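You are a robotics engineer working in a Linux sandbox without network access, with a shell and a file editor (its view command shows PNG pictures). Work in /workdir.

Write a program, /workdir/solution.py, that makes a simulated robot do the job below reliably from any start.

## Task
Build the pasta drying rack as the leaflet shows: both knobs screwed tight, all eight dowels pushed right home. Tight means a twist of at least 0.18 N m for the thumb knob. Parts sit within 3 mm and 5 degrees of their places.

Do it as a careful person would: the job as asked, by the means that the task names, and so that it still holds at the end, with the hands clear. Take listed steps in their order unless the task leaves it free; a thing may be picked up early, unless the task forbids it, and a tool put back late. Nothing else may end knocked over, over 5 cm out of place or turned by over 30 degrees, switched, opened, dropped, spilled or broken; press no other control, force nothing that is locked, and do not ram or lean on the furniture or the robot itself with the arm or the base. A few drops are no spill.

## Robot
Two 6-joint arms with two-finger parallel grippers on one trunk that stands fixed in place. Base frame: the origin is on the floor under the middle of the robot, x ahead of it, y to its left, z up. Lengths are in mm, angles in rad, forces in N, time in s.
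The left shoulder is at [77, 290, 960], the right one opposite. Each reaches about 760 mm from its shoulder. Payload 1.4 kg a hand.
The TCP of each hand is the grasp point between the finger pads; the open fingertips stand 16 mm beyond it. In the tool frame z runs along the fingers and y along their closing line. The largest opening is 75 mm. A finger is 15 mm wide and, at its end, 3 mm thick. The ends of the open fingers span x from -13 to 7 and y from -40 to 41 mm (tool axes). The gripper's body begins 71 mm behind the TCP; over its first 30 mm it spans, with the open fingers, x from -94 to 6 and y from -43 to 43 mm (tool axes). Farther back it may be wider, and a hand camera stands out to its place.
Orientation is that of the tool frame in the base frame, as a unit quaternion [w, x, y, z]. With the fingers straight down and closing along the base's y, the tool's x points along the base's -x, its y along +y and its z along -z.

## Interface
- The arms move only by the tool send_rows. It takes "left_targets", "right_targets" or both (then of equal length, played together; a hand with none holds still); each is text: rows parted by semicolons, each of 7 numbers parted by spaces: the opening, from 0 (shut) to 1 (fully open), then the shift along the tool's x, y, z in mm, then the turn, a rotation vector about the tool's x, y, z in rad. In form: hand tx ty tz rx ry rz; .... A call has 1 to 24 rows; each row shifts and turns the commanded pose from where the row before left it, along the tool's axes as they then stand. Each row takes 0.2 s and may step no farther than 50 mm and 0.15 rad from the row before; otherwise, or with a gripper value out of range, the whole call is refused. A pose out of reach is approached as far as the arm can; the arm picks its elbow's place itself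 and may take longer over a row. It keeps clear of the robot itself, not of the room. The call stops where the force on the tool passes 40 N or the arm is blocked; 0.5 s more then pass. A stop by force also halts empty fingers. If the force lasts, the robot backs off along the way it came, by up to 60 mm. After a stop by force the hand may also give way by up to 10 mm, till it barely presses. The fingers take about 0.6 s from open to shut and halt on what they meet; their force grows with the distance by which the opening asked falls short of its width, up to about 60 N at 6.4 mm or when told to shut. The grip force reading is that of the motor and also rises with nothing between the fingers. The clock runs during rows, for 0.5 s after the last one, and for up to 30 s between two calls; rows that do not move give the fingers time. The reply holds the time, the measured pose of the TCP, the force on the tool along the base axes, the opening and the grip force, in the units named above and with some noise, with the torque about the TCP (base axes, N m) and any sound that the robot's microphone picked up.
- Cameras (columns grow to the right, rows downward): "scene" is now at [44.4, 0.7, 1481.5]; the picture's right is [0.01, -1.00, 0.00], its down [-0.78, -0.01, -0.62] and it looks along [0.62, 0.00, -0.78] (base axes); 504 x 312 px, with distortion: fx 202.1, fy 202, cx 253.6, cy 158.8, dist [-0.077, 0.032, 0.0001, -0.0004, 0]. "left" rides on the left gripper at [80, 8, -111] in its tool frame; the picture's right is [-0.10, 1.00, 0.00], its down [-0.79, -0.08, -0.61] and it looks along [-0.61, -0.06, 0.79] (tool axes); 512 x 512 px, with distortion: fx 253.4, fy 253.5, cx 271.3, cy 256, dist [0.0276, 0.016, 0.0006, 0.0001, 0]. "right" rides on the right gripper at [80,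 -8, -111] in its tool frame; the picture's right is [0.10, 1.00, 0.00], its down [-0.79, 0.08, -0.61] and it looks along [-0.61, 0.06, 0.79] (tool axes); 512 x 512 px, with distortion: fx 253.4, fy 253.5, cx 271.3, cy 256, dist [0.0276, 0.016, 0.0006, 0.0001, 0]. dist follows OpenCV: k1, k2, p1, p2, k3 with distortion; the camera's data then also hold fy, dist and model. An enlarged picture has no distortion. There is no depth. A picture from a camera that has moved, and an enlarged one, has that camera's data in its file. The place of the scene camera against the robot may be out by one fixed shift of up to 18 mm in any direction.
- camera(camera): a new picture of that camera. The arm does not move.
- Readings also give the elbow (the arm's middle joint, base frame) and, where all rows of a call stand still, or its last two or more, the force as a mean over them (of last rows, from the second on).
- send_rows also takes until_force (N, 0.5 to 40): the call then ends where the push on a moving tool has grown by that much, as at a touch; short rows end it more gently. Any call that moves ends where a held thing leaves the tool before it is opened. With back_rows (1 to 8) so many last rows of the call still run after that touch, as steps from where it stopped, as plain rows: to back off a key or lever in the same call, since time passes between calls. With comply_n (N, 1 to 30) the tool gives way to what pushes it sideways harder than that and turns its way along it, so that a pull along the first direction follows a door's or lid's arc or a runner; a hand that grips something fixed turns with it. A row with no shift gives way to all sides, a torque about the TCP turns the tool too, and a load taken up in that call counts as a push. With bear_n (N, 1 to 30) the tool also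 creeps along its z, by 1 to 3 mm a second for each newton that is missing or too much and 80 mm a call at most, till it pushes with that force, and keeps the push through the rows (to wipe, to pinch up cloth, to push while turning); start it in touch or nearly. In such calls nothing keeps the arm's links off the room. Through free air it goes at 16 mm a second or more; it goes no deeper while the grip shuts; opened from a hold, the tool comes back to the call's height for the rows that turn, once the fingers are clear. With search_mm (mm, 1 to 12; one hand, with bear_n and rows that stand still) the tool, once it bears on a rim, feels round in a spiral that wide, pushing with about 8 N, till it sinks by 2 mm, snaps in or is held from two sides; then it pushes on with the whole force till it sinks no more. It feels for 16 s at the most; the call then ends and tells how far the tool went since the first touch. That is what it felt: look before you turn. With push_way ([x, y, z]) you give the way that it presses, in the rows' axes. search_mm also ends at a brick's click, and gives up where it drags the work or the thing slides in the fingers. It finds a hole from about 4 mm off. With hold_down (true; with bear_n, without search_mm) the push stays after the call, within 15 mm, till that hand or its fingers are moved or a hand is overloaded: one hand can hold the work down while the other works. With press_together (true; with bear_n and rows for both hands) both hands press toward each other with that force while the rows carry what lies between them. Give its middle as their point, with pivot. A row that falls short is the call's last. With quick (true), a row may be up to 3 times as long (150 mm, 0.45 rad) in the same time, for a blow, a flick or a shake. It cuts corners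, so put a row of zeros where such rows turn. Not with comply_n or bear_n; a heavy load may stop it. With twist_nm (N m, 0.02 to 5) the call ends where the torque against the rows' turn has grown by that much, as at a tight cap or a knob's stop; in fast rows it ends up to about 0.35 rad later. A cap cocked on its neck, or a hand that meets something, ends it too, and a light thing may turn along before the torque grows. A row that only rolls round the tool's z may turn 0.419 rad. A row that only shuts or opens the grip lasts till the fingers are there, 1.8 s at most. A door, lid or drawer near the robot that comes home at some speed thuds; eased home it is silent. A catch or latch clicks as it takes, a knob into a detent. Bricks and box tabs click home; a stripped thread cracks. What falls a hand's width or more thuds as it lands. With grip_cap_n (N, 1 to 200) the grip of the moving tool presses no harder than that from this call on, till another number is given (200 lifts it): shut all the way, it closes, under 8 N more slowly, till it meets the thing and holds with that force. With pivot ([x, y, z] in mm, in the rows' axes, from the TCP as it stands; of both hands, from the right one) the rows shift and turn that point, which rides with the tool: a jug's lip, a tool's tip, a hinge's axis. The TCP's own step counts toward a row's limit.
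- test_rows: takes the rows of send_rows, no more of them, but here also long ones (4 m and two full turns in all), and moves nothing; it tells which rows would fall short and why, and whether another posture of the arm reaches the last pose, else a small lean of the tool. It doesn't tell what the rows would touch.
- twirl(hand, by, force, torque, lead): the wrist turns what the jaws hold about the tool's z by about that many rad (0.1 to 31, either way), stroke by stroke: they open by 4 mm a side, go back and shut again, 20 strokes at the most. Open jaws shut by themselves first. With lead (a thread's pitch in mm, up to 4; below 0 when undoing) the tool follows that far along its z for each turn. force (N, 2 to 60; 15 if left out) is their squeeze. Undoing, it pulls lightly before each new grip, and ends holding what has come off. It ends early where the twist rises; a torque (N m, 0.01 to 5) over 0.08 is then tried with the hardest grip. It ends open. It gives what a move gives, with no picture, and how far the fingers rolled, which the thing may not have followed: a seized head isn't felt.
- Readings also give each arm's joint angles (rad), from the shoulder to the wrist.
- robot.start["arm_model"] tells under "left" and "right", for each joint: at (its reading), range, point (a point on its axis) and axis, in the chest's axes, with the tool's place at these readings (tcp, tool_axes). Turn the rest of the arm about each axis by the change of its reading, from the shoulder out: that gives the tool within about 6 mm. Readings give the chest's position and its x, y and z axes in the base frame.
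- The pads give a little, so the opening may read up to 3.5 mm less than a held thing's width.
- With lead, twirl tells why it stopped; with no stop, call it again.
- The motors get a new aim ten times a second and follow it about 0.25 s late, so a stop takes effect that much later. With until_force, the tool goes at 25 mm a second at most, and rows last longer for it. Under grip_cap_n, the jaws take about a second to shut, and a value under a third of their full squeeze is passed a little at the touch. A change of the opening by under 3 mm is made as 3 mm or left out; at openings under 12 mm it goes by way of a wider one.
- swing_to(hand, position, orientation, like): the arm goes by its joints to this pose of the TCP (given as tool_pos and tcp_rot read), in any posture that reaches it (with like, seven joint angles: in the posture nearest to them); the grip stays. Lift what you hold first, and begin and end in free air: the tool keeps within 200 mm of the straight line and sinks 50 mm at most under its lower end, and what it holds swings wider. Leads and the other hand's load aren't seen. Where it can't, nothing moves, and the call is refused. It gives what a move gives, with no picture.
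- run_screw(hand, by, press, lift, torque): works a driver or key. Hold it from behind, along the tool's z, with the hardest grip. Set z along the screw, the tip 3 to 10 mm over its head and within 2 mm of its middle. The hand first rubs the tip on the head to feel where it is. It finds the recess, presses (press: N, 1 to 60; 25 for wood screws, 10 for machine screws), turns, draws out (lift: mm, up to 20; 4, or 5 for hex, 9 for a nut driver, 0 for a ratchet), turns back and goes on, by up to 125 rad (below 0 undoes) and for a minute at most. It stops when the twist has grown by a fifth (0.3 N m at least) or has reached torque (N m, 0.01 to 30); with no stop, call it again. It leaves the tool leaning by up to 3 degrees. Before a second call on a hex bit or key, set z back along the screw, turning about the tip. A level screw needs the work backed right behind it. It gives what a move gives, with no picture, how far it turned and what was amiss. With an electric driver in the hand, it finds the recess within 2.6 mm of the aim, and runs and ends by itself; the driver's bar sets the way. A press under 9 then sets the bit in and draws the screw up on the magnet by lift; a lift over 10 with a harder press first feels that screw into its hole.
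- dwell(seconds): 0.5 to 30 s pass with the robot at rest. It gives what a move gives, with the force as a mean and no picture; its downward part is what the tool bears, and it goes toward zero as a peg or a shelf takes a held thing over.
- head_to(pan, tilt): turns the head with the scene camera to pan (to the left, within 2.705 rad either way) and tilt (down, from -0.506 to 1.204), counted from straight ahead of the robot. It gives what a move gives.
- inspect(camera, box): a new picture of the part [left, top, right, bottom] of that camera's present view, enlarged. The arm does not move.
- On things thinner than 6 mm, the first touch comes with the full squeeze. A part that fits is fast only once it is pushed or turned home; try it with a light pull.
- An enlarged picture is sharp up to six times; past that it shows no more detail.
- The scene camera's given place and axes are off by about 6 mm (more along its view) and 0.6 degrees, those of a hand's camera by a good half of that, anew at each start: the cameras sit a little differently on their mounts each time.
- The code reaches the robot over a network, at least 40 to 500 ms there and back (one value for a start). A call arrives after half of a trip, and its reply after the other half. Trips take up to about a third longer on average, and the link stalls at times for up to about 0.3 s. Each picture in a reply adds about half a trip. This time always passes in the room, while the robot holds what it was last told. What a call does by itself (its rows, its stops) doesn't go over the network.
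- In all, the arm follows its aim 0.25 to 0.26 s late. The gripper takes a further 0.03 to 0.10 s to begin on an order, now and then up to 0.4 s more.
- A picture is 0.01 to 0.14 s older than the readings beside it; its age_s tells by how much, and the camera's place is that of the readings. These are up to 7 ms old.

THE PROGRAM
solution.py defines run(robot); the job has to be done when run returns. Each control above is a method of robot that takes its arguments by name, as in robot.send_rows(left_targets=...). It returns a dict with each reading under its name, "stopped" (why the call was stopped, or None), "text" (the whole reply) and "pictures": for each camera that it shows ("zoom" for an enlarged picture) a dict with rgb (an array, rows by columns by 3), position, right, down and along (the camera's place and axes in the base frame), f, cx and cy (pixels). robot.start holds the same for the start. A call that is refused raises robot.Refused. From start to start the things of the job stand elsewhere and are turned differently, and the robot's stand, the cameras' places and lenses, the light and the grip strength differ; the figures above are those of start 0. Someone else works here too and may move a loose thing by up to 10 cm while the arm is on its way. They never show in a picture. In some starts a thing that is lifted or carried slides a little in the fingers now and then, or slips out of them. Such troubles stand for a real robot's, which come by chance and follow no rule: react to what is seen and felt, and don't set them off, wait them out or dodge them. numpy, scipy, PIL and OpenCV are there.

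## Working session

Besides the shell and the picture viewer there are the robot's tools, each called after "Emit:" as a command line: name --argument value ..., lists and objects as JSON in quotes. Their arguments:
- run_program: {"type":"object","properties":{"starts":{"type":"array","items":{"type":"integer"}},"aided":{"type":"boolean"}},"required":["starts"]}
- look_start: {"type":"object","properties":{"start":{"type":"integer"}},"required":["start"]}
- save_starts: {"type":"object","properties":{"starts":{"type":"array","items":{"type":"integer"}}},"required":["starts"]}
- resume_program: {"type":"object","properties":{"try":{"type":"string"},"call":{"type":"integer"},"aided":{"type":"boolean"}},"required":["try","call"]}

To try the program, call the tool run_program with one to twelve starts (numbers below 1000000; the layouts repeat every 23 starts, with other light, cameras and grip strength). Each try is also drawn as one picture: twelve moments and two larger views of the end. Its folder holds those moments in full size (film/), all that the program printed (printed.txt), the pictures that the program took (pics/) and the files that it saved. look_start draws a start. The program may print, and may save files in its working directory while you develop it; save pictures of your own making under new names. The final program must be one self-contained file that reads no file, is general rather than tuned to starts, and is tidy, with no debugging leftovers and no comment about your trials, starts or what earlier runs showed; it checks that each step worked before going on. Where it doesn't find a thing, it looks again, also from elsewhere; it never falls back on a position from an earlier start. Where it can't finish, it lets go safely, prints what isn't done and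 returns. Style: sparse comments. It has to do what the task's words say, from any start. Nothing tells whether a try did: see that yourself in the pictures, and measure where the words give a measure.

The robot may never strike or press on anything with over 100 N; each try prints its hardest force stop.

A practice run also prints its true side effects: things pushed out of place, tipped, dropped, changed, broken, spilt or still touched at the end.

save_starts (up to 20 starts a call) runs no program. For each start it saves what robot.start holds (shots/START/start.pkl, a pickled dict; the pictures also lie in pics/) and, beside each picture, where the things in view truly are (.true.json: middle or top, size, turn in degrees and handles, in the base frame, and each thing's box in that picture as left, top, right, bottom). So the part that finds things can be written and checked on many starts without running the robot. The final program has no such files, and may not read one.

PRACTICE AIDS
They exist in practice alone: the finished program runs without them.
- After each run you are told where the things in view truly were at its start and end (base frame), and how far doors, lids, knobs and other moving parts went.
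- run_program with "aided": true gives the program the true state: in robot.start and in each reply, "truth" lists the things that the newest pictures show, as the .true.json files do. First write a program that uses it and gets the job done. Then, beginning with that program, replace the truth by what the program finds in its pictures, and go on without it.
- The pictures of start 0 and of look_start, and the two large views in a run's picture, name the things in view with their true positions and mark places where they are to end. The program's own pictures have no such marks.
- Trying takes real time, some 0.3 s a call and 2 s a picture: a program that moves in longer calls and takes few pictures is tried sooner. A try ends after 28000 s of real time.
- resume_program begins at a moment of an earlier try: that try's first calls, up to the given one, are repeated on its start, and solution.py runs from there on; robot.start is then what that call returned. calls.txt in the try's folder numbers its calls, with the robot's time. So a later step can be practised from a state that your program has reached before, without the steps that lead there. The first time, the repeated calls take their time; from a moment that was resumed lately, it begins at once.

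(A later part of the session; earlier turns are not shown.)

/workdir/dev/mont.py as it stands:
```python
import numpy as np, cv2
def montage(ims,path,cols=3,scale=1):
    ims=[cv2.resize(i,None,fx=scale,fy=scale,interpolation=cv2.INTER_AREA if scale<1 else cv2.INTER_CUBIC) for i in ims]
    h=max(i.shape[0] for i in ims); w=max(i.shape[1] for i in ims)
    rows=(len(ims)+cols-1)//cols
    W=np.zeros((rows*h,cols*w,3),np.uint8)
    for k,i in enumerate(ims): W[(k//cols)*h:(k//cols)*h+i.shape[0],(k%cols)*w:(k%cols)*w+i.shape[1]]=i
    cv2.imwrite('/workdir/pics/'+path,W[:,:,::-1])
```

```bash
cd /workdir; cat src/j_*; cat dev/driver.txt; cat dev/driver_drop.txt
```

```text
from i_hand import *

HOVER = 28.0


class Feed:
    """Leads a held part along a line to its seat on the rack, and learns on the way what friction and sag leave over.

    Distances count from home, against the way in.
    """

    def __init__(self, job, arm, base, seat, ways=()):
        self.job, self.arm, self.body, self.base, self.seat = job, arm, arm.held, base, seat
        self.shape, self.trim, self.probe = self.body.shape, np.zeros(6), np.zeros(3)
        self.tip, self.ways = np.mean(self.shape.tips, 0), ways
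        self.out = self.distance()

    def goal(self):
        return shift(self.probe) @ self.base.pose() @ self.seat

    def way(self):
        return self.goal()[:3, :3] @ self.shape.way

    def mouths(self):
        return apply(self.goal(), self.shape.tips) - self.way() * self.shape.depth

    def miss(self):
        G, X = self.goal(), self.body.pose()
        return apply(G, self.tip) - apply(X, self.tip), gap(X, G)[1]

    def distance(self):
        return self.miss()[0] @ self.way()

    def aside(self):
        return self.miss()[0] - self.way() * self.distance()

    def doubt(self):
        """How far the tip may be off across the way."""
        H = skew(self.way()) @ self.body.rows_against(self.base, self.tip)
        return np.sqrt(np.linalg.eigvalsh(H @ self.body.filter.P @ H.T).max())

    def hand(self, out, side=0.0):
        G = self.goal()
        X = shift(self.trim[:3] + side - self.way() * out) @ turn_about(apply(G, self.tip), self.trim[3:]) @ G
        return self.job.hand_for(self.arm, self.body, X)

    def aim(self, out, force=0.0, side=0.0):
        return self.job.aim_for(self.arm, self.hand(out, side), [(self.way() * force, self.body.point(*self.tip))])

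    def move(self, out, force=0.0, pace=10.0):
        self.out = out
        return self.job.play(self.arm, self.job.steps(self.arm.aim, self.aim(out, force), pace, 0.04))

    def watch(self, azimuth, elevation, distance):
        """Has the other hand's camera look on from about there."""
        job, watcher = self.job, self.job.other(self.arm)
        busy = [job.hand_for(self.arm, self.body, self.goal() @ X) for X in self.ways]
        job.vantage(watcher, self.mouths(), watcher.sign * azimuth, elevation, distance, keep_off=busy)

    def pictures(self, wide):
        job, body = self.job, self.body
        hands = [self.arm.camera, job.other(self.arm).camera]
        views = job.pictures(np.vstack([apply(body.pose(), self.shape.corners), self.mouths()]),
                             [job.world.head] + hands[:1 + wide], 20)
        for mouth, tip in zip(self.mouths(), apply(body.pose(), self.shape.tips)) if not wide else ():
            views += job.pictures([mouth + self.way() * 25, tip - self.way() * 40], hands, 30)
        return views

    def bottom_out(self):
        """A part cannot be deeper than home; if it seems so, it is taken to be there."""
        too_deep = self.shape.depth > 0 and self.distance() < -2.5
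        if too_deep:
            print('   too deep', round(self.distance(), 1))
            self.body.correct(np.r_[self.shape.way * self.distance(), 0, 0, 0])
            self.body.loosen(spread(np.abs(self.shape.way), 0))
        return too_deep

    def look(self, wide=False):
        """Measures the part against the rack; either may have shifted."""
        job, body, views = self.job, self.body, self.pictures(wide)
        if agreement(job.find_rack(views, scales=(1, 10, 40))) < 0.55:
            self.watch(70, 30, 290)
            views = self.pictures(True)
            if agreement(job.find_rack(views, scales=(1, 10, 40))) < 0.55:
                raise Trouble("the rack is not where it should be")
        self.bottom_out()
        before, state = body.value.copy(), job.world.filter.snapshot()
        found = job.find_held(self.arm, views, (CREEPS, SLID, SLID * 3)[:2 + wide])
        if self.bottom_out():
            job.world.filter.restore(state)
            found = job.find_held(self.arm, views, (CREEPS,), 0)
        if not found:
            raise Trouble(f"the {body.name} is not where it should be")
        if np.linalg.norm(gap(before, body.value)[1]) > 15 * DEG and body not in job.knobs:
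            raise Trouble(f"the {body.name} has swung in the fingers")

    def is_in(self, leeway=0.0):
        """Whether the tips are in; if so, that tells where they are."""
        if self.distance() > self.shape.depth - 3 or np.linalg.norm(self.aside()) > 3 + leeway * self.doubt():
            return False
        across = np.eye(3) - np.outer(self.way(), self.way())
        self.body.filter.measure(across @ self.body.rows_against(self.base, self.tip), self.aside(), 0.4)
        return True

    def arrive(self, *wishes):
        """Brings the part before its seat and has the other hand's camera look on from each wish in turn."""
        self.out = self.shape.depth + HOVER
        self.job.go(self.arm, self.hand(self.out))
        for number, wish in enumerate(wishes or [None]):
            if wish:
                self.watch(*wish)
            if number == 0:
                self.look(wide=True)
            self.look()
            if self.doubt() < 0.3:
                break

    def approach(self, until, step, gain, lag=9.0):
        """Steps on until so far from home; False if something holds it up."""
        while self.distance() > until:
            if self.distance() - self.out > lag:
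                return False
            self.trim += gain * np.r_[self.aside(), self.miss()[1]]
            self.move(self.out - step)
        return True

    def line_up(self, anew=False):
        self.move(self.shape.depth + (15 if anew else 20))
        self.approach(self.shape.depth + 9, 2.0, 0.35)
        if not anew:
            self.look()
        return self.approach(self.shape.depth + 2.5, 1.2, 0.22)

    def wiggle(self, force, radius):
        u = unit(np.cross(self.way(), [0.6, 0.5, 0.6]))
        turns = np.linspace(0, 0.999, 17)[1:]
        sides = [(u * np.cos(t * 4.5 * np.pi) + np.cross(self.way(), u) * np.sin(t * 4.5 * np.pi)) * radius * np.sin(t * np.pi) ** 0.6
                 for t in turns]
        self.move(self.distance() - 3, force)
        self.job.play(self.arm, [self.aim(self.out, force, side) for side in sides])

    def feel_in(self, drags):
        """Sets the tips on the rim and draws them lightly across it; once they sink they are no longer steered."""
        depth, free, stuck = self.shape.depth, self.trim.copy(), 0
        self.approach(depth - 5, 2.0, 0.0, 6.5)
        while self.distance() > depth - 5 and drags > 0 and stuck < 4:
            if self.distance() < depth - 1.1:
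                stuck += 1
                self.trim[:3] = 0.5 * (self.trim[:3] + free[:3] - self.aside())
                self.move(self.distance() - 4, 0.4 * stuck)
            else:
                drags -= 1
                self.trim[:3] += 0.6 * self.aside()
                self.move(self.distance() - 2.5, 0.5)
        self.trim[:3] = free[:3] - self.aside()
        self.move(self.distance() - 1.5)
        return free

    def enter(self, drags=7):
        """Brings the tips in. A touch on the rim tells their depth, which sharpens the pictures for the next try."""
        depth = self.shape.depth
        for attempt in range(10):
            self.line_up(attempt > 0)
            free = self.feel_in(drags)
            self.probe = np.zeros(3)
            self.look()
            if self.is_in(0.5 * attempt):
                return
            if abs(self.distance() - depth) < 1.0:
                rows = self.way() @ self.body.rows_against(self.base, self.tip)
                self.body.filter.measure(rows, self.distance() - depth + 0.2, 0.25)
            if self.distance() < depth - 1.1:
                self.probe = -self.aside()
            elif attempt >= 1:
                u = unit(np.cross(self.way(), [0.6, 0.5, 0.6]))
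                self.probe = rot(self.way() * 2.4 * attempt) @ u * (0.7 + 0.1 * attempt)
            self.move(self.distance() + 4)
            self.trim = free
        raise Trouble(f"the {self.body.name} would not go in")

    def press_home(self):
        """Pushes the part home, or at least so far in that it can be let go."""
        for attempt in range(4):
            if attempt:
                self.trim[:3] = -self.aside() + 0.5 * (self.trim[:3] + self.aside())
                self.wiggle(self.shape.push, 2.5)
            self.approach(0.0, 3.0, 0.0, 6.0)
            self.move(self.distance() - 2, self.shape.push)
            self.move(self.distance() - 1.5)
            self.look()
            if not self.is_in(2) or self.distance() < 1.2 + 0.25 * attempt:
                break
        if self.distance() > self.shape.depth - 9 or not self.is_in(2):
            raise Trouble(f"the {self.body.name} would not go home")

    def back_out(self):
        """Draws the part clear of the rack; False if it sticks there."""
        while self.distance() < self.shape.depth + 15 and np.linalg.norm(self.aside()) < 20:
            self.move(max(self.out, self.distance()) + 4)
            if self.out - self.distance() > 12:
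                self.move(self.distance())
                return False
        return True

    def holds_fast(self):
        """Lifts the part a little and sees whether the rack comes along."""
        job, X, level = self.job, self.arm.aim, self.distance()
        for _ in range(6):
            if self.distance() < level + 2:
                job.nudge(self.arm, -self.way() * 2.5)
        views = job.pictures([self.mouths()[0] + EZ * 25, self.mouths()[0] - EZ * 45], None, 30)
        before = job.world.filter.snapshot()

        def admit(scale):
            job.foot.loosen(NUDGED * scale)
            job.beam.loosen(spread((0.3, 0.3, 2), (0.3, 1, 0.2)))

        job.world.fit_best(views, [self.body, job.beam], [lambda s=s: admit(s) for s in (0, 10, 40)])
        risen = apply(inv(job.beam.pose()), self.body.point())[2] - BEAM[2] / 2 - (STUD_TOP - POST_TOP - BEAM[2])
        job.world.filter.restore(before)
        print('   pull: hand rose', round(self.distance() - level, 2), 'from', round(level, 2), 'risen', round(risen, 2), 'aim', gap(X, self.arm.aim)[0])
        if risen > 1.5 and self.back_out():
            return False
        job.play(self.arm, [X])
        return True
import sys; sys.path.insert(0,'/workdir/dev')
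from dbg import *
def run(robot): whole(robot)
import sys; sys.path.insert(0,'/workdir/dev')
from dbg import *
def run(robot):
    n=start_number(); rng=np.random.default_rng(n)
    f=lambda: round(float(rng.choice([rng.uniform(0.1,0.95),1.0],p=[0.85,0.15])),2)
    plan=([('knob',None)]*int(rng.integers(2))+[('knob',f())])*(n%2)+[('dowel',None)]*int(rng.integers(8))+[('dowel',f())]
    whole(robot,plan=plan)
```

```bash
cd /workdir; cat src/g_*; cat dev/dbg.py; cat dev/build.py
```

```text
from f_find import *

JOINT_COST = np.array([450, 450, 330, 200, 170, 110.0])
ELBOW_ROOM, TOUCH = 18.0, 9.0


class Trouble(Exception):
    """A step did not work out."""


class NoWay(Trouble):
    """An arm cannot get past what is round it."""


class Moved(Trouble):
    """A part has been found again, but somewhere else than planned for."""


class Missing(Trouble):
    """A part is not where it was taken to be."""


class Room:
    """What one arm has to keep clear of."""

    def __init__(self, world, arm, ignore=(), width=None, keep_off=(), alone=False):
        self.arm, self.width = arm, arm.width if width is None else width
        known = [b for b in world.bodies if b.known and b not in ignore]
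        load = lambda a: np.vstack([np.zeros((0, 4))] + [
            np.c_[apply(inv(a.pose()) @ b.pose(), b.shape.balls()[:, :3]), b.shape.balls()[:, 3]] for b in known if b.carried_by(a)])
        self.load = load(arm)
        loose = [b for b in known if not any(b.carried_by(a) for a in world.arms.values())]
        self.boxes = [(b.pose(), lo, hi) for b in loose for lo, hi in b.shape.boxes] + [(np.eye(4), *box) for box in TRUNK]
        if world.board is not None:
            strays = [abs(b.value[1, 3]) + 90 for b in loose if b.parent is world.board and abs(b.value[1, 3]) > BOARD[1] / 2 - 30]
            B, edge = world.board.pose(), max([BOARD[1] / 2 + 10] + strays)
            self.boxes += [(B, np.array(lo, float), np.array(hi, float)) for lo, hi in (
                ((-280, -900, -60), (900, 900, -BOARD[2])), ((240, -900, -60), (900, 900, 330)),
                ((-200, edge, -60), (900, 900, 45)), ((-200, -900, -60), (900, -edge, 45)))]
        other = next(a for a in world.arms.values() if a is not arm)
        postures = [other.true_q()] + [other.ik(X)[0] for X in keep_off]
        centres, radii = other.balls(postures, other.width, load(other))
        self.other = centres.reshape(-1, 3), np.tile(radii, len(postures)) + ELBOW_ROOM
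        self.alone = alone

    def clearance(self, Q):
        centres, radii = self.arm.balls(Q, self.width, self.load)
        low, high = centres.min((0, 1)) - 110, centres.max((0, 1)) + 110
        least = np.full(len(centres), 60.0)
        for X, lo, hi in self.boxes:
            box = apply(X, corners(lo, hi))
            if (box.max(0) > low).all() and (box.min(0) < high).all():
                least = np.minimum(least, (box_distance(centres, X, lo, hi) - radii).min(1))
        least = np.minimum(least, self.arm.unfolded(centres, radii))
        near = ((self.other[0] > low - 50) & (self.other[0] < high + 50)).all(1)
        if near.any() and not self.alone:
            there, size = self.other[0][near], self.other[1][near]
            for k in range(0, len(centres), 64):
                apart = cdist(centres[k:k + 64].reshape(-1, 3), there) - size
                least[k:k + 64] = np.minimum(least[k:k + 64], (apart.min(1).reshape(-1, len(radii)) - radii).min(1))
        return least

    def route(self, start, goal, rng, wanted=22.0):
        """Way points in joint space: a lazy shortest path through postures drawn between the two."""
        arm, ends = self.arm, np.array([start, goal])
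        at_ends = self.clearance(ends)
        length = lambda d: np.linalg.norm(d * JOINT_COST, axis=-1)

        def free(Q):
            need = np.min([np.minimum(c - 1.5 + 0.12 * length(Q - q), wanted) for c, q in zip(at_ends, ends)], 0)
            return self.clearance(Q) >= need

        def passable(a, b):
            Q = np.linspace(a, b, int(length(b - a) / 14) + 2)
            return free(Q[::4]).all() and free(Q).all()

        if passable(start, goal):
            return ends
        for count, scatter in ((50, 0.2), (120, 0.35), (200, 0.5)):
            lifted = [arm.ik(shift(0, 0, up) @ arm.fk(q) @ shift(0, 0, -back))
                      for q in ends for up in (0, 30, 70, 130, 200) for back in (0, 50, 120) if up or back]
            t = rng.random((count, 1))
            Q = start + (goal - start) * t + rng.standard_normal((count, 6)) * scatter - [0, 0.7 * scatter, 0, 0, 0, 0]
            Q = np.vstack([q for q, margin in lifted if margin > 0.03] + [Q])
            Q = Q[(np.abs(arm.ik(arm.frames(Q)[:, 5] @ arm.tool)[0] - Q).max(1) < 0.01)
                  & (arm.ik(arm.frames(Q)[:, 5] @ arm.tool)[1] > 0.05)]
            Q = np.vstack([ends, Q[free(Q)]])
            cost, checked = length(Q[:, None] - Q[None]) + 40, set()
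            for _ in range(250):
                far, before = dijkstra(cost, indices=0, return_predecessors=True)
                if not np.isfinite(far[1]):
                    break
                path = [1]
                while path[0]:
                    path.insert(0, before[path[0]])
                for i, j in zip(path, path[1:]):
                    if (i, j) not in checked and not passable(Q[i], Q[j]):
                        cost[i, j] = cost[j, i] = np.inf
                        break
                    checked.add((i, j))
                else:
                    return Q[path]
        if wanted > 10:
            return self.route(start, goal, rng, 8.0)
        raise NoWay(f"no clear way for the {arm.side} arm")


class Driver:
    """Moves the arms in terms of where the hands truly are, and takes pictures."""

    def __init__(self, robot):
        self.robot, self.world, self.reply = robot, World(robot.start), robot.start
        self.left, self.right = self.world.arms["left"], self.world.arms["right"]
        self.frames = {side: robot.start["pictures"][side] for side in ("left", "right", "scene")}

    @property
    def board(self):
        return self.world.board

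    def call(self, name, **arguments):
        try:
            reply = getattr(self.robot, name)(**arguments)
        except self.robot.Refused as refusal:
            raise Trouble(f"the robot refused {name}: {refusal}") from refusal
        if "left_tool_pos" in reply:
            self.reply = reply
            self.world.read(reply)
        return reply

    def other(self, arm):
        return self.left if arm is self.right else self.right

    def room(self, arm, **options):
        return Room(self.world, arm, **options)

    def force(self, arm):
        return np.array(self.reply.get(arm.side + "_mean force") or self.reply[arm.side + "_ft_force"])

    def play(self, arm, aims):
        """Sends aims, one to a row. Returns why the robot stopped, if it did."""
        aims = [X for A, B in zip([arm.aim] + aims, aims) for X in self.steps(A, B, 48.0, 0.145)]
        for first in range(0, len(aims), 24):
            rows = []
            for X in aims[first:first + 24]:
                step = inv(arm.aim) @ X
                d, w = step[:3, 3].round(1), rotvec(step[:3, :3]).round(3)
                rows.append(" ".join(f"{v:.3f}" for v in (arm.opening, *d, *w)))
                arm.aim = arm.aim @ pose(rot(w), d)
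            reply = self.call("send_rows", **{arm.side + "_targets": ";".join(rows)})
            stopped = reply["stopped"] or ("out of reach" if "out of reach" in reply["text"] else None)
            if stopped:
                arm.aim, arm.in_step = arm.read_pose, False
            self.mind_grips()
            if stopped:
                return stopped
        return None

    def mind_grips(self):
        for arm in (self.left, self.right):
            body = arm.held
            if body is not None and arm.width < arm.grasp * 0.5:
                self.slipped(arm, body)
                raise Trouble(f"the {body.name} slipped from the grip")

    def slipped(self, arm, body):
        arm.held = None
        self.lose(body)

    def lose(self, body):
        body.attach(self.board)
        body.known = body.fitted = False

    def resync(self, arm):
        """Gives the robot the aim as a whole, since it takes a new one of its own when it stops short."""
        x, y, z, w = Rotation.from_matrix(arm.aim[:3, :3]).as_quat()
        try:
            self.call("swing_to", hand=arm.side, position=arm.aim[:3, 3].tolist(), orientation=[w, x, y, z],
                      like=self.reply[arm.side + "_joint angles"])
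            arm.in_step = True
        except Trouble:
            pass

    def effort(self, arm, q, pushes=()):
        """Joint torques that bear what the hand holds and give these (force, point) pushes."""
        move = arm.fk(q) @ inv(arm.pose())
        weights = [(EZ * b.shape.weight, apply(move, b.point(*b.shape.middle))) for b in self.world.bodies if b.parent is arm]
        return sum((arm.torques(q, force, point) for force, point in weights + list(pushes)), np.zeros(6))

    def offset(self, arm, q, pushes=()):
        effort = self.effort(arm, q, pushes)
        return effort / STIFFNESS - arm.errors(q, -effort)

    def aim_for(self, arm, X, pushes=()):
        """The pose to ask for so that the hand truly gets to X and pushes there."""
        q, _ = arm.ik(X)
        return arm.as_read(q + self.offset(arm, q, pushes)) @ inv(arm.fk(q)) @ X

    def steps(self, A, B, pace, turn=0.13):
        d, w = gap(A, B)
        n = int(max(1, np.ceil(np.linalg.norm(d) / pace), np.ceil(np.linalg.norm(w) / turn)))
        return [between(A, B, (k + 1) / n) for k in range(n)]

    def line(self, arm, X, pace=25.0):
        return self.play(arm, self.steps(arm.aim, self.aim_for(arm, X), pace))

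    def nudge(self, arm, d, w=(0, 0, 0), pace=10.0):
        """Moves the aim by a shift and a turn in base axes."""
        X = arm.pose()
        step = inv(X) @ pose(rot(w) @ X[:3, :3], X[:3, 3] + d)
        return self.play(arm, self.steps(arm.aim, arm.aim @ step, pace))

    def settle(self, arm, X, within=0.7, point=(0, 0, 0), tries=4):
        """Works off what friction leaves between a point of the hand and its place at X, unless something is in the way."""
        for _ in range(tries):
            d, w = gap(arm.pose(), X)
            if np.linalg.norm(apply(X, point) - apply(arm.pose(), point)) < within and np.linalg.norm(w) < 0.8 * DEG * within:
                return
            if np.linalg.norm(d) > 12:
                raise Trouble(f"the {arm.side} hand is held up")
            if self.force(arm) @ unit(d) < -TOUCH:
                return
            self.nudge(arm, d * 0.7, w * 0.7)

    def travel(self, arm, X, opening=None, ignore=(), pace=42.0):
        goal, margin = arm.ik(X)
        if margin < -0.02:
            raise Trouble(f"out of the {arm.side} arm's reach")
        arm.opening = arm.opening if opening is None else opening / FULL_OPEN
        room = self.room(arm, ignore=ignore, width=max(arm.width, opening or 0))
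        way = room.route(arm.true_q(), goal, self.world.rng)
        Q = np.vstack([np.linspace(a, b, 60) for a, b in zip(way, way[1:])])
        poses = inv(arm.stand()) @ arm.frames(Q + np.linspace(self.offset(arm, Q[0]), self.offset(arm, Q[-1]), len(Q)))[:, 5] @ arm.tool
        poses[0] = arm.aim
        moves = [gap(A, B) for A, B in zip(poses, poses[1:])]
        done = np.r_[0, np.cumsum([max(np.linalg.norm(d) / pace, np.linalg.norm(w) / 0.135) for d, w in moves])]
        n = int(np.ceil(done[-1] + 1.2))
        speeds = np.ones(n)
        speeds[[0, -1]] = 0.4
        marks = np.interp(np.cumsum(speeds) / speeds.sum() * done[-1], done, np.arange(len(done)))
        aims = [between(poses[min(int(m), len(poses) - 2)], poses[min(int(m), len(poses) - 2) + 1], m - min(int(m), len(poses) - 2))
                for m in marks]
        stopped = self.play(arm, aims)
        d, w = gap(arm.pose(), X)
        if not arm.in_step or np.linalg.norm(d) > 12 or np.linalg.norm(w) > 2.5 * DEG:
            self.resync(arm)
        if np.linalg.norm(gap(arm.pose(), X)[0]) > 22:
            raise (NoWay if stopped == "out of reach" else Trouble)(f"the {arm.side} arm did not arrive: {stopped}")

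    def grip(self, arm, width, then=()):
        arm.opening = width / FULL_OPEN
        return self.play(arm, [arm.aim, *then])

    def view(self, camera, points=None, border=25.0):
        """A picture, enlarged round the points if there are any; None if they lie outside it."""
        if points is None:
            self.frames[camera.name] = picture = self.call("camera", camera=camera.name)["pictures"][camera.name]
        else:
            whole = View(self.frames[camera.name], camera)
            uv, depth = whole.project(np.atleast_2d(points))
            if depth.min() < 20 or not whole.shows(np.atleast_2d(points)).any():
                return None
            uv = np.clip(uv, 0, whole.size)
            need = uv.max(0) - uv.min(0) + 2 * border * whole.f[0] / depth.min()
            half = whole.size / 2 * np.clip((need / whole.size).max(), 1 / 6, 1)
            middle = np.clip((uv.max(0) + uv.min(0)) / 2, half, whole.size - half)
            box = [int(round(v)) for v in np.r_[middle - half, middle + half]]
            picture = self.call("inspect", camera=camera.name, box=box)["pictures"]["zoom"]
        if camera.parent is not None:
            camera.parent.read_camera(picture)
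        return View(picture, camera)
VERBOSE=False
import re,sys,pickle,time,os,glob,traceback; sys.path.insert(0,'/workdir/src')
import importlib
last=sorted(glob.glob('/workdir/src/[a-z]_*.py'))[-1]
globals().update({k:v for k,v in vars(importlib.import_module(os.path.basename(last)[:-3])).items() if not k.startswith('__')})
from mont import montage
np.set_printoptions(precision=2,suppress=True,linewidth=200)
def overlay(w,view,bodies=None):
    bodies=[b for b in bodies or w.bodies if b.known and b.shape.colour]
    im=view.rgb.astype(np.uint8).copy()
    s=w.matches(view,bodies,3)
    for u,o,st,sg in zip(s['uv'],s['offset'],s['strength'],s['sigma']):
        ok=st>.2 and abs(o)<0.8+1.3*sg
        cv2.circle(im,tuple((u*16).astype(int).tolist()),14,(0,255,0) if ok else (255,0,255),-1,cv2.LINE_AA,4)
    return im
CENTRE={'post':(0,0,112),'knob':(0,0,8.5),'board':(0,0,2)}
def compare(job,names=None):
    out=[]
    for b in job.world.bodies:
        if not b.shape.colour or not b.known or (names and b.name not in names): continue
        c=b.point(*CENTRE.get(b.name,(0,0,0)))
        ts=[t for t in job.truth.values() if t['name'].endswith(b.name)]
        if ts:
            t=min(ts,key=lambda t:np.linalg.norm(c-t['centre']))
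            out.append('%s %s'%(b.name,np.round(c-t['centre'],1)))
    print('  est-true:',' '.join(out))
def watch(job,pics=True,fits=True):
    """Logs fits, calls and overlays of a job."""
    job.truth={}; job.count=0; job.nfit=0; t0=time.time()
    os.makedirs('ov',exist_ok=True)
    fit=job.world.fit; call=job.call
    def call2(name,**k):
        r=call(name,**k); job.count+=1
        if r.get('truth') is not None and 'pictures' in r and r['pictures']:
            if job.truth_clock!=job.reply['clock']: job.truth={}
            job.truth_clock=job.reply['clock']
            for t in r['truth']: job.truth[t['name'],tuple(t['centre'])]=t
        if any(w in r.get('text','') for w in ('thud','click','crack','sound')): print('  [%d] HEARD'%job.count,[l for l in r['text'].split('\n') if any(w in l for w in ('thud','click','crack','sound'))])
        if r.get('stopped'): print('  [%d] STOPPED'%job.count,r['stopped'])
        if name in ('send_rows','swing_to'):
            odd=[l for l in r['text'].split('\n') if l.strip() and not l.startswith(('left_','right_','chest','head','clock','truth'))]
            a=job.world.arms[k.get('hand') or ('left' if 'left_targets' in k else 'right')]
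            d,w=gap(a.read_pose,a.aim)
            if VERBOSE or any(re.search('short|reach|limit|clear|block|stop',l) for l in odd) or np.linalg.norm(d)>16: print('  [%d] TEXT'%job.count,a.side,'lag',d.round(1),(w/DEG).round(1),'q',a.q.round(2),odd)
        return r
    def fit2(views,bodies=None,*a):
        t=time.time(); rep=fit(views,bodies,*a); job.nfit+=1
        if fits: print('  fit%d [%d] %s t=%.0f (%.1fs) s=%.1f'%(job.nfit,job.count,'+'.join(v.camera.name[0]+'%.0f'%(v.f[0]/250) for v in views),job.reply['clock'],time.time()-t,job.world.surprise),' '.join('%s:%.2f/%d'%(b.name[:2],a,n) for b,(a,n) in rep.items() if n>2))
        if pics:
            for i,v in enumerate(views): cv2.imwrite('ov/%03d_%d.jpg'%(job.nfit,i),overlay(job.world,v,bodies)[:,:,::-1],[1,92])
        return rep
    job.truth_clock=-1; job.call=call2; job.world.fit=fit2; job.world.surprise=0
def arms(job):
    for a in (job.left,job.right):
        sd=np.sqrt(np.diag(job.world.filter.P))
        print('  ',a.side,a.value[:3],a.value[3:14]/DEG,'sd',sd[a.index][:3],sd[a.index][3:14]/DEG,'cam',a.camera.value[:3,3],sd[a.camera.index][:3],a.camera.cast)
def save(job,name):
    """Checkpoint for resume_program."""
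    d={k:v for k,v in job.__dict__.items() if k not in ('robot','call')}
    fit=job.world.__dict__.pop('fit')
    os.makedirs('/workdir/ck',exist_ok=True)
    pickle.dump(d,open('/workdir/ck/%s.pkl'%name,'wb'))
    job.world.fit=fit
    print('CHECKPOINT',name,'call',job.count,'t',job.reply['clock'])
def load(cls,robot,name,**k):
    job=cls.__new__(cls); job.__dict__.update(pickle.load(open('/workdir/ck/%s.pkl'%name,'rb'))); job.robot=robot
    c,n=job.count,job.nfit
    print('LOADED',name,'call',c,'t',job.reply['clock'],'robot t',robot.start.get('clock'))
    watch(job,**k); job.count,job.nfit=c,n
    return job
def st(job,a,tag=''):
    r=job.reply
    print('  [%d] %s pos'%(job.count,tag),a.pose()[:3,3],'lag',gap(a.read_pose,a.aim)[0],gap(a.read_pose,a.aim)[1]/DEG,'F',job.force(a),'M',r[a.side+'_moment'],'w',a.width,r[a.side+'_finger_force'])
def say(job):
    print('   >>',' | '.join(l for l in job.reply['text'].split('\n') if not l.startswith(('left_','right_','chest','head'))))
def tofile():
    sys.stdout=open('log.txt','w',buffering=1)
def steps(job):
    """Logs each step with a checkpoint before it."""
    def wrap_step(name):
        method=getattr(type(job),name)
        def step(*a):
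            own={k:job.__dict__.pop(k) for k in STEPS}
            d={k:v for k,v in job.__dict__.items() if k not in ('robot','call','feed','cpu')}
            fit=job.world.__dict__.pop('fit'); pickle.dump(d,open('ck%d.pkl'%job.count,'wb')); job.world.fit=fit
            job.__dict__.update(own)
            print('STEP',name,[x for x in a if not isinstance(x,Body)],'call',job.count,'t %.0f'%job.reply['clock'],'real %.0f'%(time.time()-T0))
            try:
                r=method(job,*a)
                if name=='look_over': verdict(job,'LOOK')
                return r
            except SETBACKS:
                print('   at',' < '.join('%s:%d'%(f.name,f.lineno) for f in traceback.extract_tb(sys.exc_info()[2])[::-1][:5]),'call',job.count); raise
        return step
    T0=time.time()
    for name in STEPS: setattr(job,name,wrap_step(name))
STEPS=('push_again','set_post','set_beam','set_knob','set_dowel','recover','confirm','look_over','straighten')
def resume(robot,run,call,**k):
    job=Job.__new__(Job); job.__dict__.update(pickle.load(open(glob.glob('/workdir/runs/%s*/ck%d.pkl'%(run,call))[0],'rb'))); job.robot=robot; job.feed=None
    if 'board' in job.__dict__: job.world.board=job.__dict__.pop('board')
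    for b in job.world.bodies:
        if b.shape is not None: b.shape=type(b.shape)()
    if 'askew' not in job.__dict__:
        job.askew=[]; job.offsets={}; job.nudges=Counter(); job.engaged=None; job.first_views=job.__dict__.get('first_views',[])
        for d in job.dowels:
            if d.fitted:
                S=job.seats[d]; new=job.dowel_seat(round(S[0,3]),np.sign(S[1,3])); U=inv(S)@new
                d.relabel(U); job.seats[d]=new; job.holds[d]=(job.holds[d][0],inv(U)@job.holds[d][1])
    if isinstance(job.tight,set): job.tight={k:0 for k in job.tight}
    job.misses=job.__dict__.get('misses',[]); job.in_a_row=0; job.proud=job.__dict__.get('proud',set()); job.askew=list(job.askew); job.offsets=job.__dict__.get('offsets',{})
    c,n=job.count,job.nfit
    print('LOADED call',c,'t',job.reply['clock'],'robot t',robot.start.get('clock'))
    watch(job,**k); job.count,job.nfit=c,n; steps(job)
    return job
class Done(BaseException): pass
def drops(job,plan):
    """plan: list of (name, fraction of the way to the seat, or None to skip); opens the fingers behind the job's back."""
    plan=list(plan); arrive=Feed.arrive
    def arrive2(self,*w):
        hit=next((p for p in plan if p[0]==self.body.name),None)
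        def play2(arm,aims):
            if arm is not self.arm or len(aims)<3: return Job.play(job,arm,aims)
            del job.play; b=arm.held; k=int(round(len(aims)*hit[1])); aims=aims+[aims[-1]]*max(0,k+4-len(aims))
            if k: job.play(arm,aims[:k])
            print('DROP',b.name,hit[1],'at',b.point(*b.shape.middle),'call',job.count)
            arm.opening=(arm.width+10)/75; job.play(arm,aims[k:k+2]); arm.opening=0
            try: return job.play(arm,aims[k+2:])
            finally:
                job.view(job.world.head)
                print('DROP  width',arm.width,[(t['centre'],t['yaw'],t['tilt']) for t in job.truth.values() if t['name'].endswith(b.name) and (b.name!='dowel' or abs(t['centre'][2]-766)>1 and t['centre'][2]<940)],'foot',job.foot.point().round())
        if hit:
            plan.remove(hit)
            if hit[1] is not None: job.play=play2
        try: return arrive(self,*w)
        finally: job.__dict__.pop('play',None)
    Feed.arrive=arrive2
def shorten(job,skip=(),until=None):
    """Leaves out steps whose words hold one of these."""
    full=Job.to_do
    Job.to_do=lambda self:[s for s in full(self) if not any(w in s[0] for w in skip)]
def along():
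    fa=World.fit_along
    def fit_along(self,views,body,reach):
        t=time.time(); X=body.pose(); s=self.support(views,body,body.shape.along,1.0) if views and body.shape.along is not None else 1
        r=fa(self,views,body,reach)
        if s<0.75: print('ALONG',body.name,reach,'support %.2f'%s,'-> %.2f'%self.support(views,body,body.shape.along,1.0),'moved',(inv(X)@body.pose())[:3,3].round(1),'%.1fs'%(time.time()-t))
        return r
    World.fit_along=fit_along
def start_number(): return int(re.search(r'start(\d+)',os.getcwd()).group(1))
def whole(robot,job=None,plan=(),skip=(),**k):
    tofile(); trace(); along()
    try:
        if job is None:
            job=Job(robot); watch(job,**k); steps(job); job.prepare(); compare(job); arms(job)
        else: job=job()
        if plan: drops(job,plan)
        if skip: shorten(job,skip)
        job.build(); job.report(); print('FINISHED call',job.count,'t',job.reply['clock']); verdict(job)
    except Exception: traceback.print_exc(file=sys.stdout)
    sys.stdout.flush(); sys.stdout=sys.__stdout__
    print(''.join(l for l in open('log.txt') if l.startswith(('DROP','TROUBLE','The rack','Not done','FINISHED','Traceback')) or 'STOPPED' in l or 'Error' in l))
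def fs(f,tag=''):
    a=f.arm; j=f.job
    print('  [%d] %s out %.1f dist %.1f aside'%(j.count,tag,f.out,f.distance()),f.aside().round(1),'ang',(f.miss()[1]/DEG).round(1),'trim',f.trim[:3].round(1),(f.trim[3:]/DEG).round(1),'F',j.force(a),'w %.1f'%a.width)
def trace():
    lk=Feed.look
    def look(self,*a,**k):
        try: lk(self,*a,**k)
        finally:
            print('   look dist %.1f aside'%self.distance(),self.aside().round(1),'doubt %.2f'%self.doubt(),'in hand',self.body.value[:3,3].round(1),(rotvec(self.body.value[:3,:3])/DEG).round(1))
    Feed.look=look
    mv=Feed.move
    def move(self,out,force=0.0,*a,**k):
        r=mv(self,out,force,*a,**k); fs(self,'F%g'%force); return r
    Feed.move=move
def truth(job,names):
    job.view(job.world.head); compare(job,names)
    print('  true:',[(t['name'][-5:],t['centre'],t['yaw'],t['tilt']) for t in job.truth.values() if t['name'].split()[-1] in names])

def verdict(job,tag='FINISHED'):
    job.view(job.world.head); T=list(job.truth.values()); g=lambda n:[t for t in T if t['name'].endswith(n)]
    if not g('beam') or not all(d.fitted for d in job.dowels): return
    c=np.array(g('beam')[0]['centre']); R=job.beam.pose()[:3,:3]
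    D=np.array(sorted([R.T@(np.array(t['centre'])-c) for t in g('dowel')],key=lambda p:(p[1]<0,-p[0])))
    if len(D)!=8: print(tag,'truth dowels',D); return
    E=np.c_[D[:,0]-HOLES*2,np.abs(D[:,1])-77,D[:,2]]
    order=sorted(job.dowels,key=lambda d:(job.seats[d][1,3]<0,-job.seats[d][0,3]))
    print(tag,'truth lean',(c-g('foot')[0]['centre'])[:2],'knobs z',[t['centre'][2] for t in g('knob')],'side',E[:,0].round(1),'out',E[:,1].round(),'z',E[:,2].round())
    if tag=='LOOK': print('LOOK  est. lean %.1f'%job.beam.value[1,3],'side',np.array([d.value[0,3]-job.seats[d][0,3] for d in order]).round(1),'yaws',[t['yaw'] for t in sorted(g('dowel'),key=lambda t:((R.T@(np.array(t['centre'])-c))[1]<0,-t['centre'][0]))],g('beam')[0]['yaw'])
import glob,re,sys,ast
DOC='''"""Builds the pasta drying rack: two posts, the beam, two knobs, then four dowels from each side."""\n'''
out=[]
for f in sorted(glob.glob('/workdir/src/[a-z]_*.py')):
    s=open(f).read()
    s=re.sub(r'^from [a-z]_\w+ import \*\n','',s,flags=re.M)
    s=re.sub(r"^ *print\('(   |TROUBLE).*\n",'',s,flags=re.M)
    out.append(s.strip('\n'))
s=DOC+'\n\n\n'.join(out)+'\n'
ast.parse(s)
open(sys.argv[1] if len(sys.argv)>1 else '/workdir/solution.py','w').write(s)
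print(len(s.split('\n')),'lines;',[l.strip() for l in s.split('\n') if 'print(' in l])
```

```bash
cd /workdir; cat src/b_* | sed -n 1,266p
```

```text
from a_geometry import *

# Sizes of the kit in mm.
BOARD = np.array([320.0, 840.0, 12.0])
FOOT = np.array([250.0, 120.0, 20.0])
BEAM = np.array([240.0, 44.0, 30.0])
POST_SPAN = 100.0
SOCKET, BEVEL = 16.4, 0.7
TENON, POST_TOP, STUD_TOP = 18.0, 188.0, 224.0
HOLES = (63.0, 21.0, -21.0, -63.0)
DOWEL_R, DOWEL_HALF, DOWEL_REST, HOLE_DEPTH, CHAMFER = 6.0, 75.0, 14.0, 20.0, 1.5
DROOP = 2 * DEG
KNOB_H, THREAD_TURNS = 17.0, 5.5


class Edges:
    """Collects outline samples: place, direction, way into the surface, the model's own doubt, and the edge's number."""

    def __init__(self, eye, step, shade):
        self.eye, self.step, self.shade, self.rows = eye, step, shade, []

    def add(self, P, along, inward, doubt):
        row = np.zeros((len(P), 11))
        row[:, :3], row[:, 3:6], row[:, 6:9], row[:, 9:] = P, along, inward, (doubt, len(self.rows))
        self.rows.append(row)

    def points(self, a, b):
        n = int(np.clip(np.linalg.norm(b - a) / self.step, 2, 400))
        return a + (b - a) * ((np.arange(n) + 0.5) / n)[:, None]

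    def line(self, a, b, inward, doubt=0.1):
        a, b = np.asarray(a, float), np.asarray(b, float)
        self.add(self.points(a, b), unit(b - a), inward, doubt)

    def box(self, lo, hi, round_r=0.0, keep=lambda axis, middle: True, doubt=0.1):
        ends, E = np.array([lo, hi], float), np.eye(3)
        for axis in range(3):
            i, j = (axis + 1) % 3, (axis + 2) % 3
            for si in (0, 1):
                for sj in (0, 1):
                    a, b = ends.copy()
                    a[i] = b[i] = ends[si, i]
                    a[j] = b[j] = ends[sj, j]
                    ni, nj = E[i] * (2 * si - 1), E[j] * (2 * sj - 1)
                    sight = self.eye - a
                    sees_i, sees_j = sight @ ni > 0, sight @ nj > 0
                    if not (sees_i or sees_j) or not keep(axis, (a + b) / 2):
                        continue
                    if sees_i and sees_j:
                        out, extra = unit(ni + nj), round_r * 0.4
                    else:
                        out, extra = unit(np.cross(E[axis], sight)), 0.0
                        out = out * np.sign(out @ (ni + nj))
                    inset = (out - ni - nj) * round_r
                    self.line(a + inset, b + inset, -out if sees_i != sees_j else nj - ni, doubt + extra)

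    def ring(self, centre, normal, radius, hole=False, doubt=0.1, far_side=False):
        """The rim of a round face, or of a hole in a face; from behind, a face shows only its near half."""
        centre, normal = np.asarray(centre, float), np.asarray(normal, float)
        facing = (self.eye - centre) @ normal > 0
        if hole and not facing:
            return
        u = unit(np.cross(normal, [0.3, 0.5, 0.8]))
        n = int(np.clip(2 * np.pi * radius / self.step, 12, 120))
        t = np.arange(n)[:, None] * 2 * np.pi / n
        out = u * np.cos(t) + np.cross(normal, u) * np.sin(t)
        if far_side or not facing:
            toward = unit(np.cross(normal, np.cross(self.eye - centre, normal)))
            out = out[out @ toward * (-1 if facing else 1) > 0.25]
        inward = out if hole else -out if facing else -normal
        self.add(centre + out * radius, np.cross(normal, out), inward, doubt)

    def rod(self, a, b, radius, doubt=0.1):
        a, b = np.asarray(a, float), np.asarray(b, float)
        axis = unit(b - a)
        sight = self.eye - a
        sight = sight - axis * (sight @ axis)
        c = min(radius / max(np.linalg.norm(sight), 1e-6), 1.0)
        for side in (-1, 1):
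            out = unit(sight) * c + side * np.cross(axis, unit(sight)) * np.sqrt(1 - c * c)
            fades = 0.8 * (out @ self.shade > 0.3)
            self.line(a + out * (radius - fades), b + out * (radius - fades), -out, max(doubt, fades))


class Shape:
    """Boxes serve for clearance, solids for hiding, outline() for fitting to pictures.

    A part goes to its seat along way; its tips meet their counterparts when it is depth short of home.
    There it keeps some play (mm and degrees) about its pivot.
    Of the edges that tell its place along its length, at least the share crisp should be found.
    Its handles are (cost, pose) of places where fingers can close along y; rest is how it lies well on a level top.
    """
    colour, boxes, solids, exposed, weight, middle = None, (), (), False, 0.0, (0, 0, 0)
    along, crisp = EX, 0.62
    width, opening, way, depth, push, tips = 0.0, 0.0, -EZ, 0.0, 3.5, [(0, 0, 0)]
    pivot, play = (0, 0, 0), ((0.1, 0.1, 0.3), (0.3, 0.3, 0))
    symmetries, handles, rest = [np.eye(4)], (), np.eye(4)

    def __init__(self):
        self.boxes = [(np.array(lo, float), np.array(hi, float)) for lo, hi in self.boxes]
        self.solids = self.solids or [box_planes(lo, hi) for lo, hi in self.boxes]
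        self.corners = np.vstack([corners(lo, hi) for lo, hi in self.boxes])

    def outline(self, e):
        pass

    def centre_line(self, near):
        """Points of it that end midway between the pads when it is gripped near there."""
        return [near * EX + EX * along for along in (-5, 5)]

    def across(self, way):
        """Its width for fingers that close along this way."""
        return self.width

    def settled(self, out):
        """How it sits against its seat when it is let go so far from home."""
        return shift(-self.way * out)

    def balls(self):
        found = []
        for lo, hi in self.boxes:
            cell = np.clip(np.min(hi - lo), 8, 16)
            count = np.ceil((hi - lo) / cell - 0.01).astype(int)
            size = (hi - lo) / count
            grid = np.stack(np.meshgrid(*map(np.arange, count), indexing="ij"), -1).reshape(-1, 3)
            found.append(np.c_[lo + (grid + 0.5) * size, np.full(len(grid), size.max() * 0.55)])
        return np.vstack(found)


def prism(axis, start, end, radius):
    t = np.arange(12) * np.pi / 6
    planes = np.zeros((14, 4))
    planes[:12, (axis + 1) % 3], planes[:12, (axis + 2) % 3], planes[:12, 3] = np.cos(t), np.sin(t), -radius * 0.96
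    planes[12:, axis], planes[12:, 3] = (1, -1), (-end, start)
    return planes


class Board(Shape):
    """Origin in the middle of its top; x points away from the robot."""
    colour = "blue"
    boxes = [(-BOARD * [0.5, 0.5, 1], BOARD * [0.5, 0.5, 0])]

    def outline(self, e):
        for s in (-1, 1):
            x, y = s * BOARD[0] / 2, s * BOARD[1] / 2
            e.line([x, 40 - BOARD[1] / 2, 0], [x, BOARD[1] / 2 - 40, 0], -s * EX, 0.8)
            e.line([40 - BOARD[0] / 2, y, 0], [BOARD[0] / 2 - 40, y, 0], -s * EY, 0.8)


class Foot(Shape):
    """Origin in its middle; x runs along it."""
    colour, crisp = "red", 0.9
    boxes = [(-FOOT / 2, FOOT / 2)]

    def outline(self, e):
        e.box(-FOOT / 2, FOOT / 2)
        if e.eye[2] > FOOT[2] / 2:
            for x in (-POST_SPAN, POST_SPAN):
                for out in (EX, -EX, EY, -EY):
                    middle = np.array([x, 0, FOOT[2] / 2]) + out * (SOCKET / 2 + BEVEL)
                    sight = e.eye - middle
                    if sight @ (EZ - out) > 0:
                        middle = middle + (sight / sight[2] - out - EZ) * BEVEL
                    half = np.cross(EZ, out) * SOCKET * 0.42
                    e.line(middle - half, middle + half, out, 0.2)


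class Beam(Shape):
    """Origin in its middle; x runs along it, z along the studs' holes."""
    colour, weight, width, opening = "red", 1.8, BEAM[1], 62.0
    depth, tips = STUD_TOP - POST_TOP, [(x, 0, -BEAM[2] / 2) for x in (-POST_SPAN, POST_SPAN)]
    pivot, play = (0, 0, TENON - POST_TOP - BEAM[2] / 2), ((0.3, 0.3, 0.15), (0.25, 0.05, 0.3))
    boxes, rest = [(-BEAM / 2, BEAM / 2)], shift(0, 0, BEAM[2] / 2)
    symmetries = [turned(EZ, a) @ turned(EX, b) for a in (0, 180) for b in (0, 180)]
    handles = [(abs(abs(x) - 45) / 600 + z / 80, shift(x, 0, 0) @ turned(EX, a) @ shift(0, 0, z))
               for x in (-70, -45, 0, 45, 70) for a in (0, 90) for z in (0, 12)]

    def across(self, way):
        return BEAM[np.abs(way).argmax()]

    def outline(self, e):
        e.box(-BEAM / 2, BEAM / 2)
        for s in (-1, 1):
            for x in HOLES:
                e.ring([x, s * BEAM[1] / 2, 0], s * EY, 7.0, hole=True, doubt=0.45)
            for x in (-POST_SPAN, POST_SPAN):
                e.ring([x, 0, s * BEAM[2] / 2], s * EZ, 3.3, hole=True)


class Post(Shape):
    """Origin at the tenon's end; z runs up to the stud."""
    colour, weight, middle, width, opening, depth = "wood", 0.7, (0, 0, 105), 24.0, 50.0, TENON
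    along, pivot, play = EZ, (0, 0, TENON), ((0.2, 0.2, 0.1), (0.15, 0.15, 0.8))
    boxes = [((-8, -8, 0), (8, 8, TENON)), ((-12, -12, TENON), (12, 12, POST_TOP)),
             ((-3, -3, POST_TOP), (3, 3, STUD_TOP))]
    solids = [box_planes((-7.6, -7.6, 0.3), (7.6, 7.6, TENON)),
              box_planes((-11.4, -11.4, TENON + 0.6), (11.4, 11.4, POST_TOP - 0.6)), prism(2, POST_TOP, STUD_TOP - 1, 2.6)]
    symmetries, rest = [turned(EZ, a) for a in range(0, 360, 90)], shift(-103, 0, 12) @ turned(EY, 90)
    handles = [(cost, shift(0, 0, z)) for cost, z in ((0.04, 45), (0, 75), (0.08, 110), (0.1, 142), (0.12, 170))]

    def centre_line(self, near):
        return [near * EZ + EZ * along for along in (-5, 5)]

    def outline(self, e):
        e.box(*self.boxes[0], 0.8, lambda axis, middle: middle[2] < TENON - 1)
        e.box(*self.boxes[1], 1.5)
        e.rod(EZ * (POST_TOP + 2), EZ * (STUD_TOP - 1.5), 2.8, 0.25)


class Dowel(Shape):
    """Origin in its middle; x runs along it."""
    colour, weight, width, opening = "wood", 0.1, 2 * DOWEL_R, 30.0
    way, depth, push, tips = EX, HOLE_DEPTH, 0.5, [(DOWEL_HALF, 0, 0)]
    pivot, play = (DOWEL_HALF - HOLE_DEPTH / 2, 0, 0), ((0.3, 0.2, 0.15), (0, 0.25, 1.6))
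    boxes = [((-DOWEL_HALF, -DOWEL_R, -DOWEL_R), (DOWEL_HALF, DOWEL_R, DOWEL_R))]
    solids = [prism(0, CHAMFER - DOWEL_HALF, DOWEL_HALF - CHAMFER, DOWEL_R - 0.7)]
    symmetries, rest = [turned(EZ, a) @ turned(EX, b) for a in (0, 180) for b in range(-180, 180, 10)], shift(0, 0, DOWEL_R)
    handles = [(0.03 * (x == 0), shift(x, 0, 0)) for x in (-45, 0, 45)]

    def settled(self, out):
        return turn_about(np.array(self.pivot), -EY * DROOP / max(1 - out / 17, 0.3)) @ super().settled(out)

    def outline(self, e):
        e.rod(EX * (2 - DOWEL_HALF), EX * (DOWEL_HALF - 2), DOWEL_R)
        for s in (-1, 1):
            facing = unit(e.eye - s * EX * DOWEL_HALF)[0] * s
            back = CHAMFER * (abs(facing) > 0.7)
            e.ring(s * EX * (DOWEL_HALF - back), s * EX, DOWEL_R - CHAMFER + back, doubt=0.15, far_side=facing > 0)


class Knob(Shape):
    """Origin in the middle of its underside."""
    colour, weight, middle, width, opening, along = "plain", 0.1, (0, 0, 8), 31.0, 50.0, None
    boxes = [((-15, -15, 0), (15, 15, KNOB_H))]
    solids = [prism(2, 0.3, 13, 14.3), prism(2, 13, KNOB_H - 0.3, 11.4)]
    symmetries, handles = [turned(EZ, a) for a in range(-180, 180, 10)], [(0, shift(0, 0, 7))]

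    def centre_line(self, near):
        return [EZ * 2, EZ * 12]

    def outline(self, e):
        e.ring(EZ * KNOB_H, EZ, 11.6, doubt=0.3)
        e.ring(EZ * 13.5, EZ, 14.6, doubt=0.4)
        e.ring(EZ * 0, -EZ, 15.2, doubt=0.6)
        e.ring(EZ * 0, -EZ, 3.4, hole=True, doubt=0.3)
        e.rod(EZ * 1, EZ * 12, 15.4, 0.6)


class Fingers(Shape):
    """The open fingers as their own camera sees them, in the tool frame."""
    colour, exposed = "dark", True
    boxes = [((-30, -40, -40), (6, 40, 16))]

    def outline(self, e):
        for s in (-1, 1):
            for a, b, inward in (((8.55, 39.3, 8.7), (8.55, 41.9, -6), -s * EY), ((8.55, 43.5, -15), (8.55, 53.85, -40), -s * EY),
                                 ((-10.4, 37.13, 7), (-32.9, 37.13, -26), EX)):
                e.line(np.multiply(a, (1, s, 1)), np.multiply(b, (1, s, 1)), inward, 0.05)


class Holder(Shape):
    boxes = [((-16.5, -16.5, 0), (16.5, 16.5, 16))]


class Rest(Shape):
    boxes = [((-57, -22, 0), (-47, 22, 12)), ((47, -22, 0), (57, 22, 12))]
```

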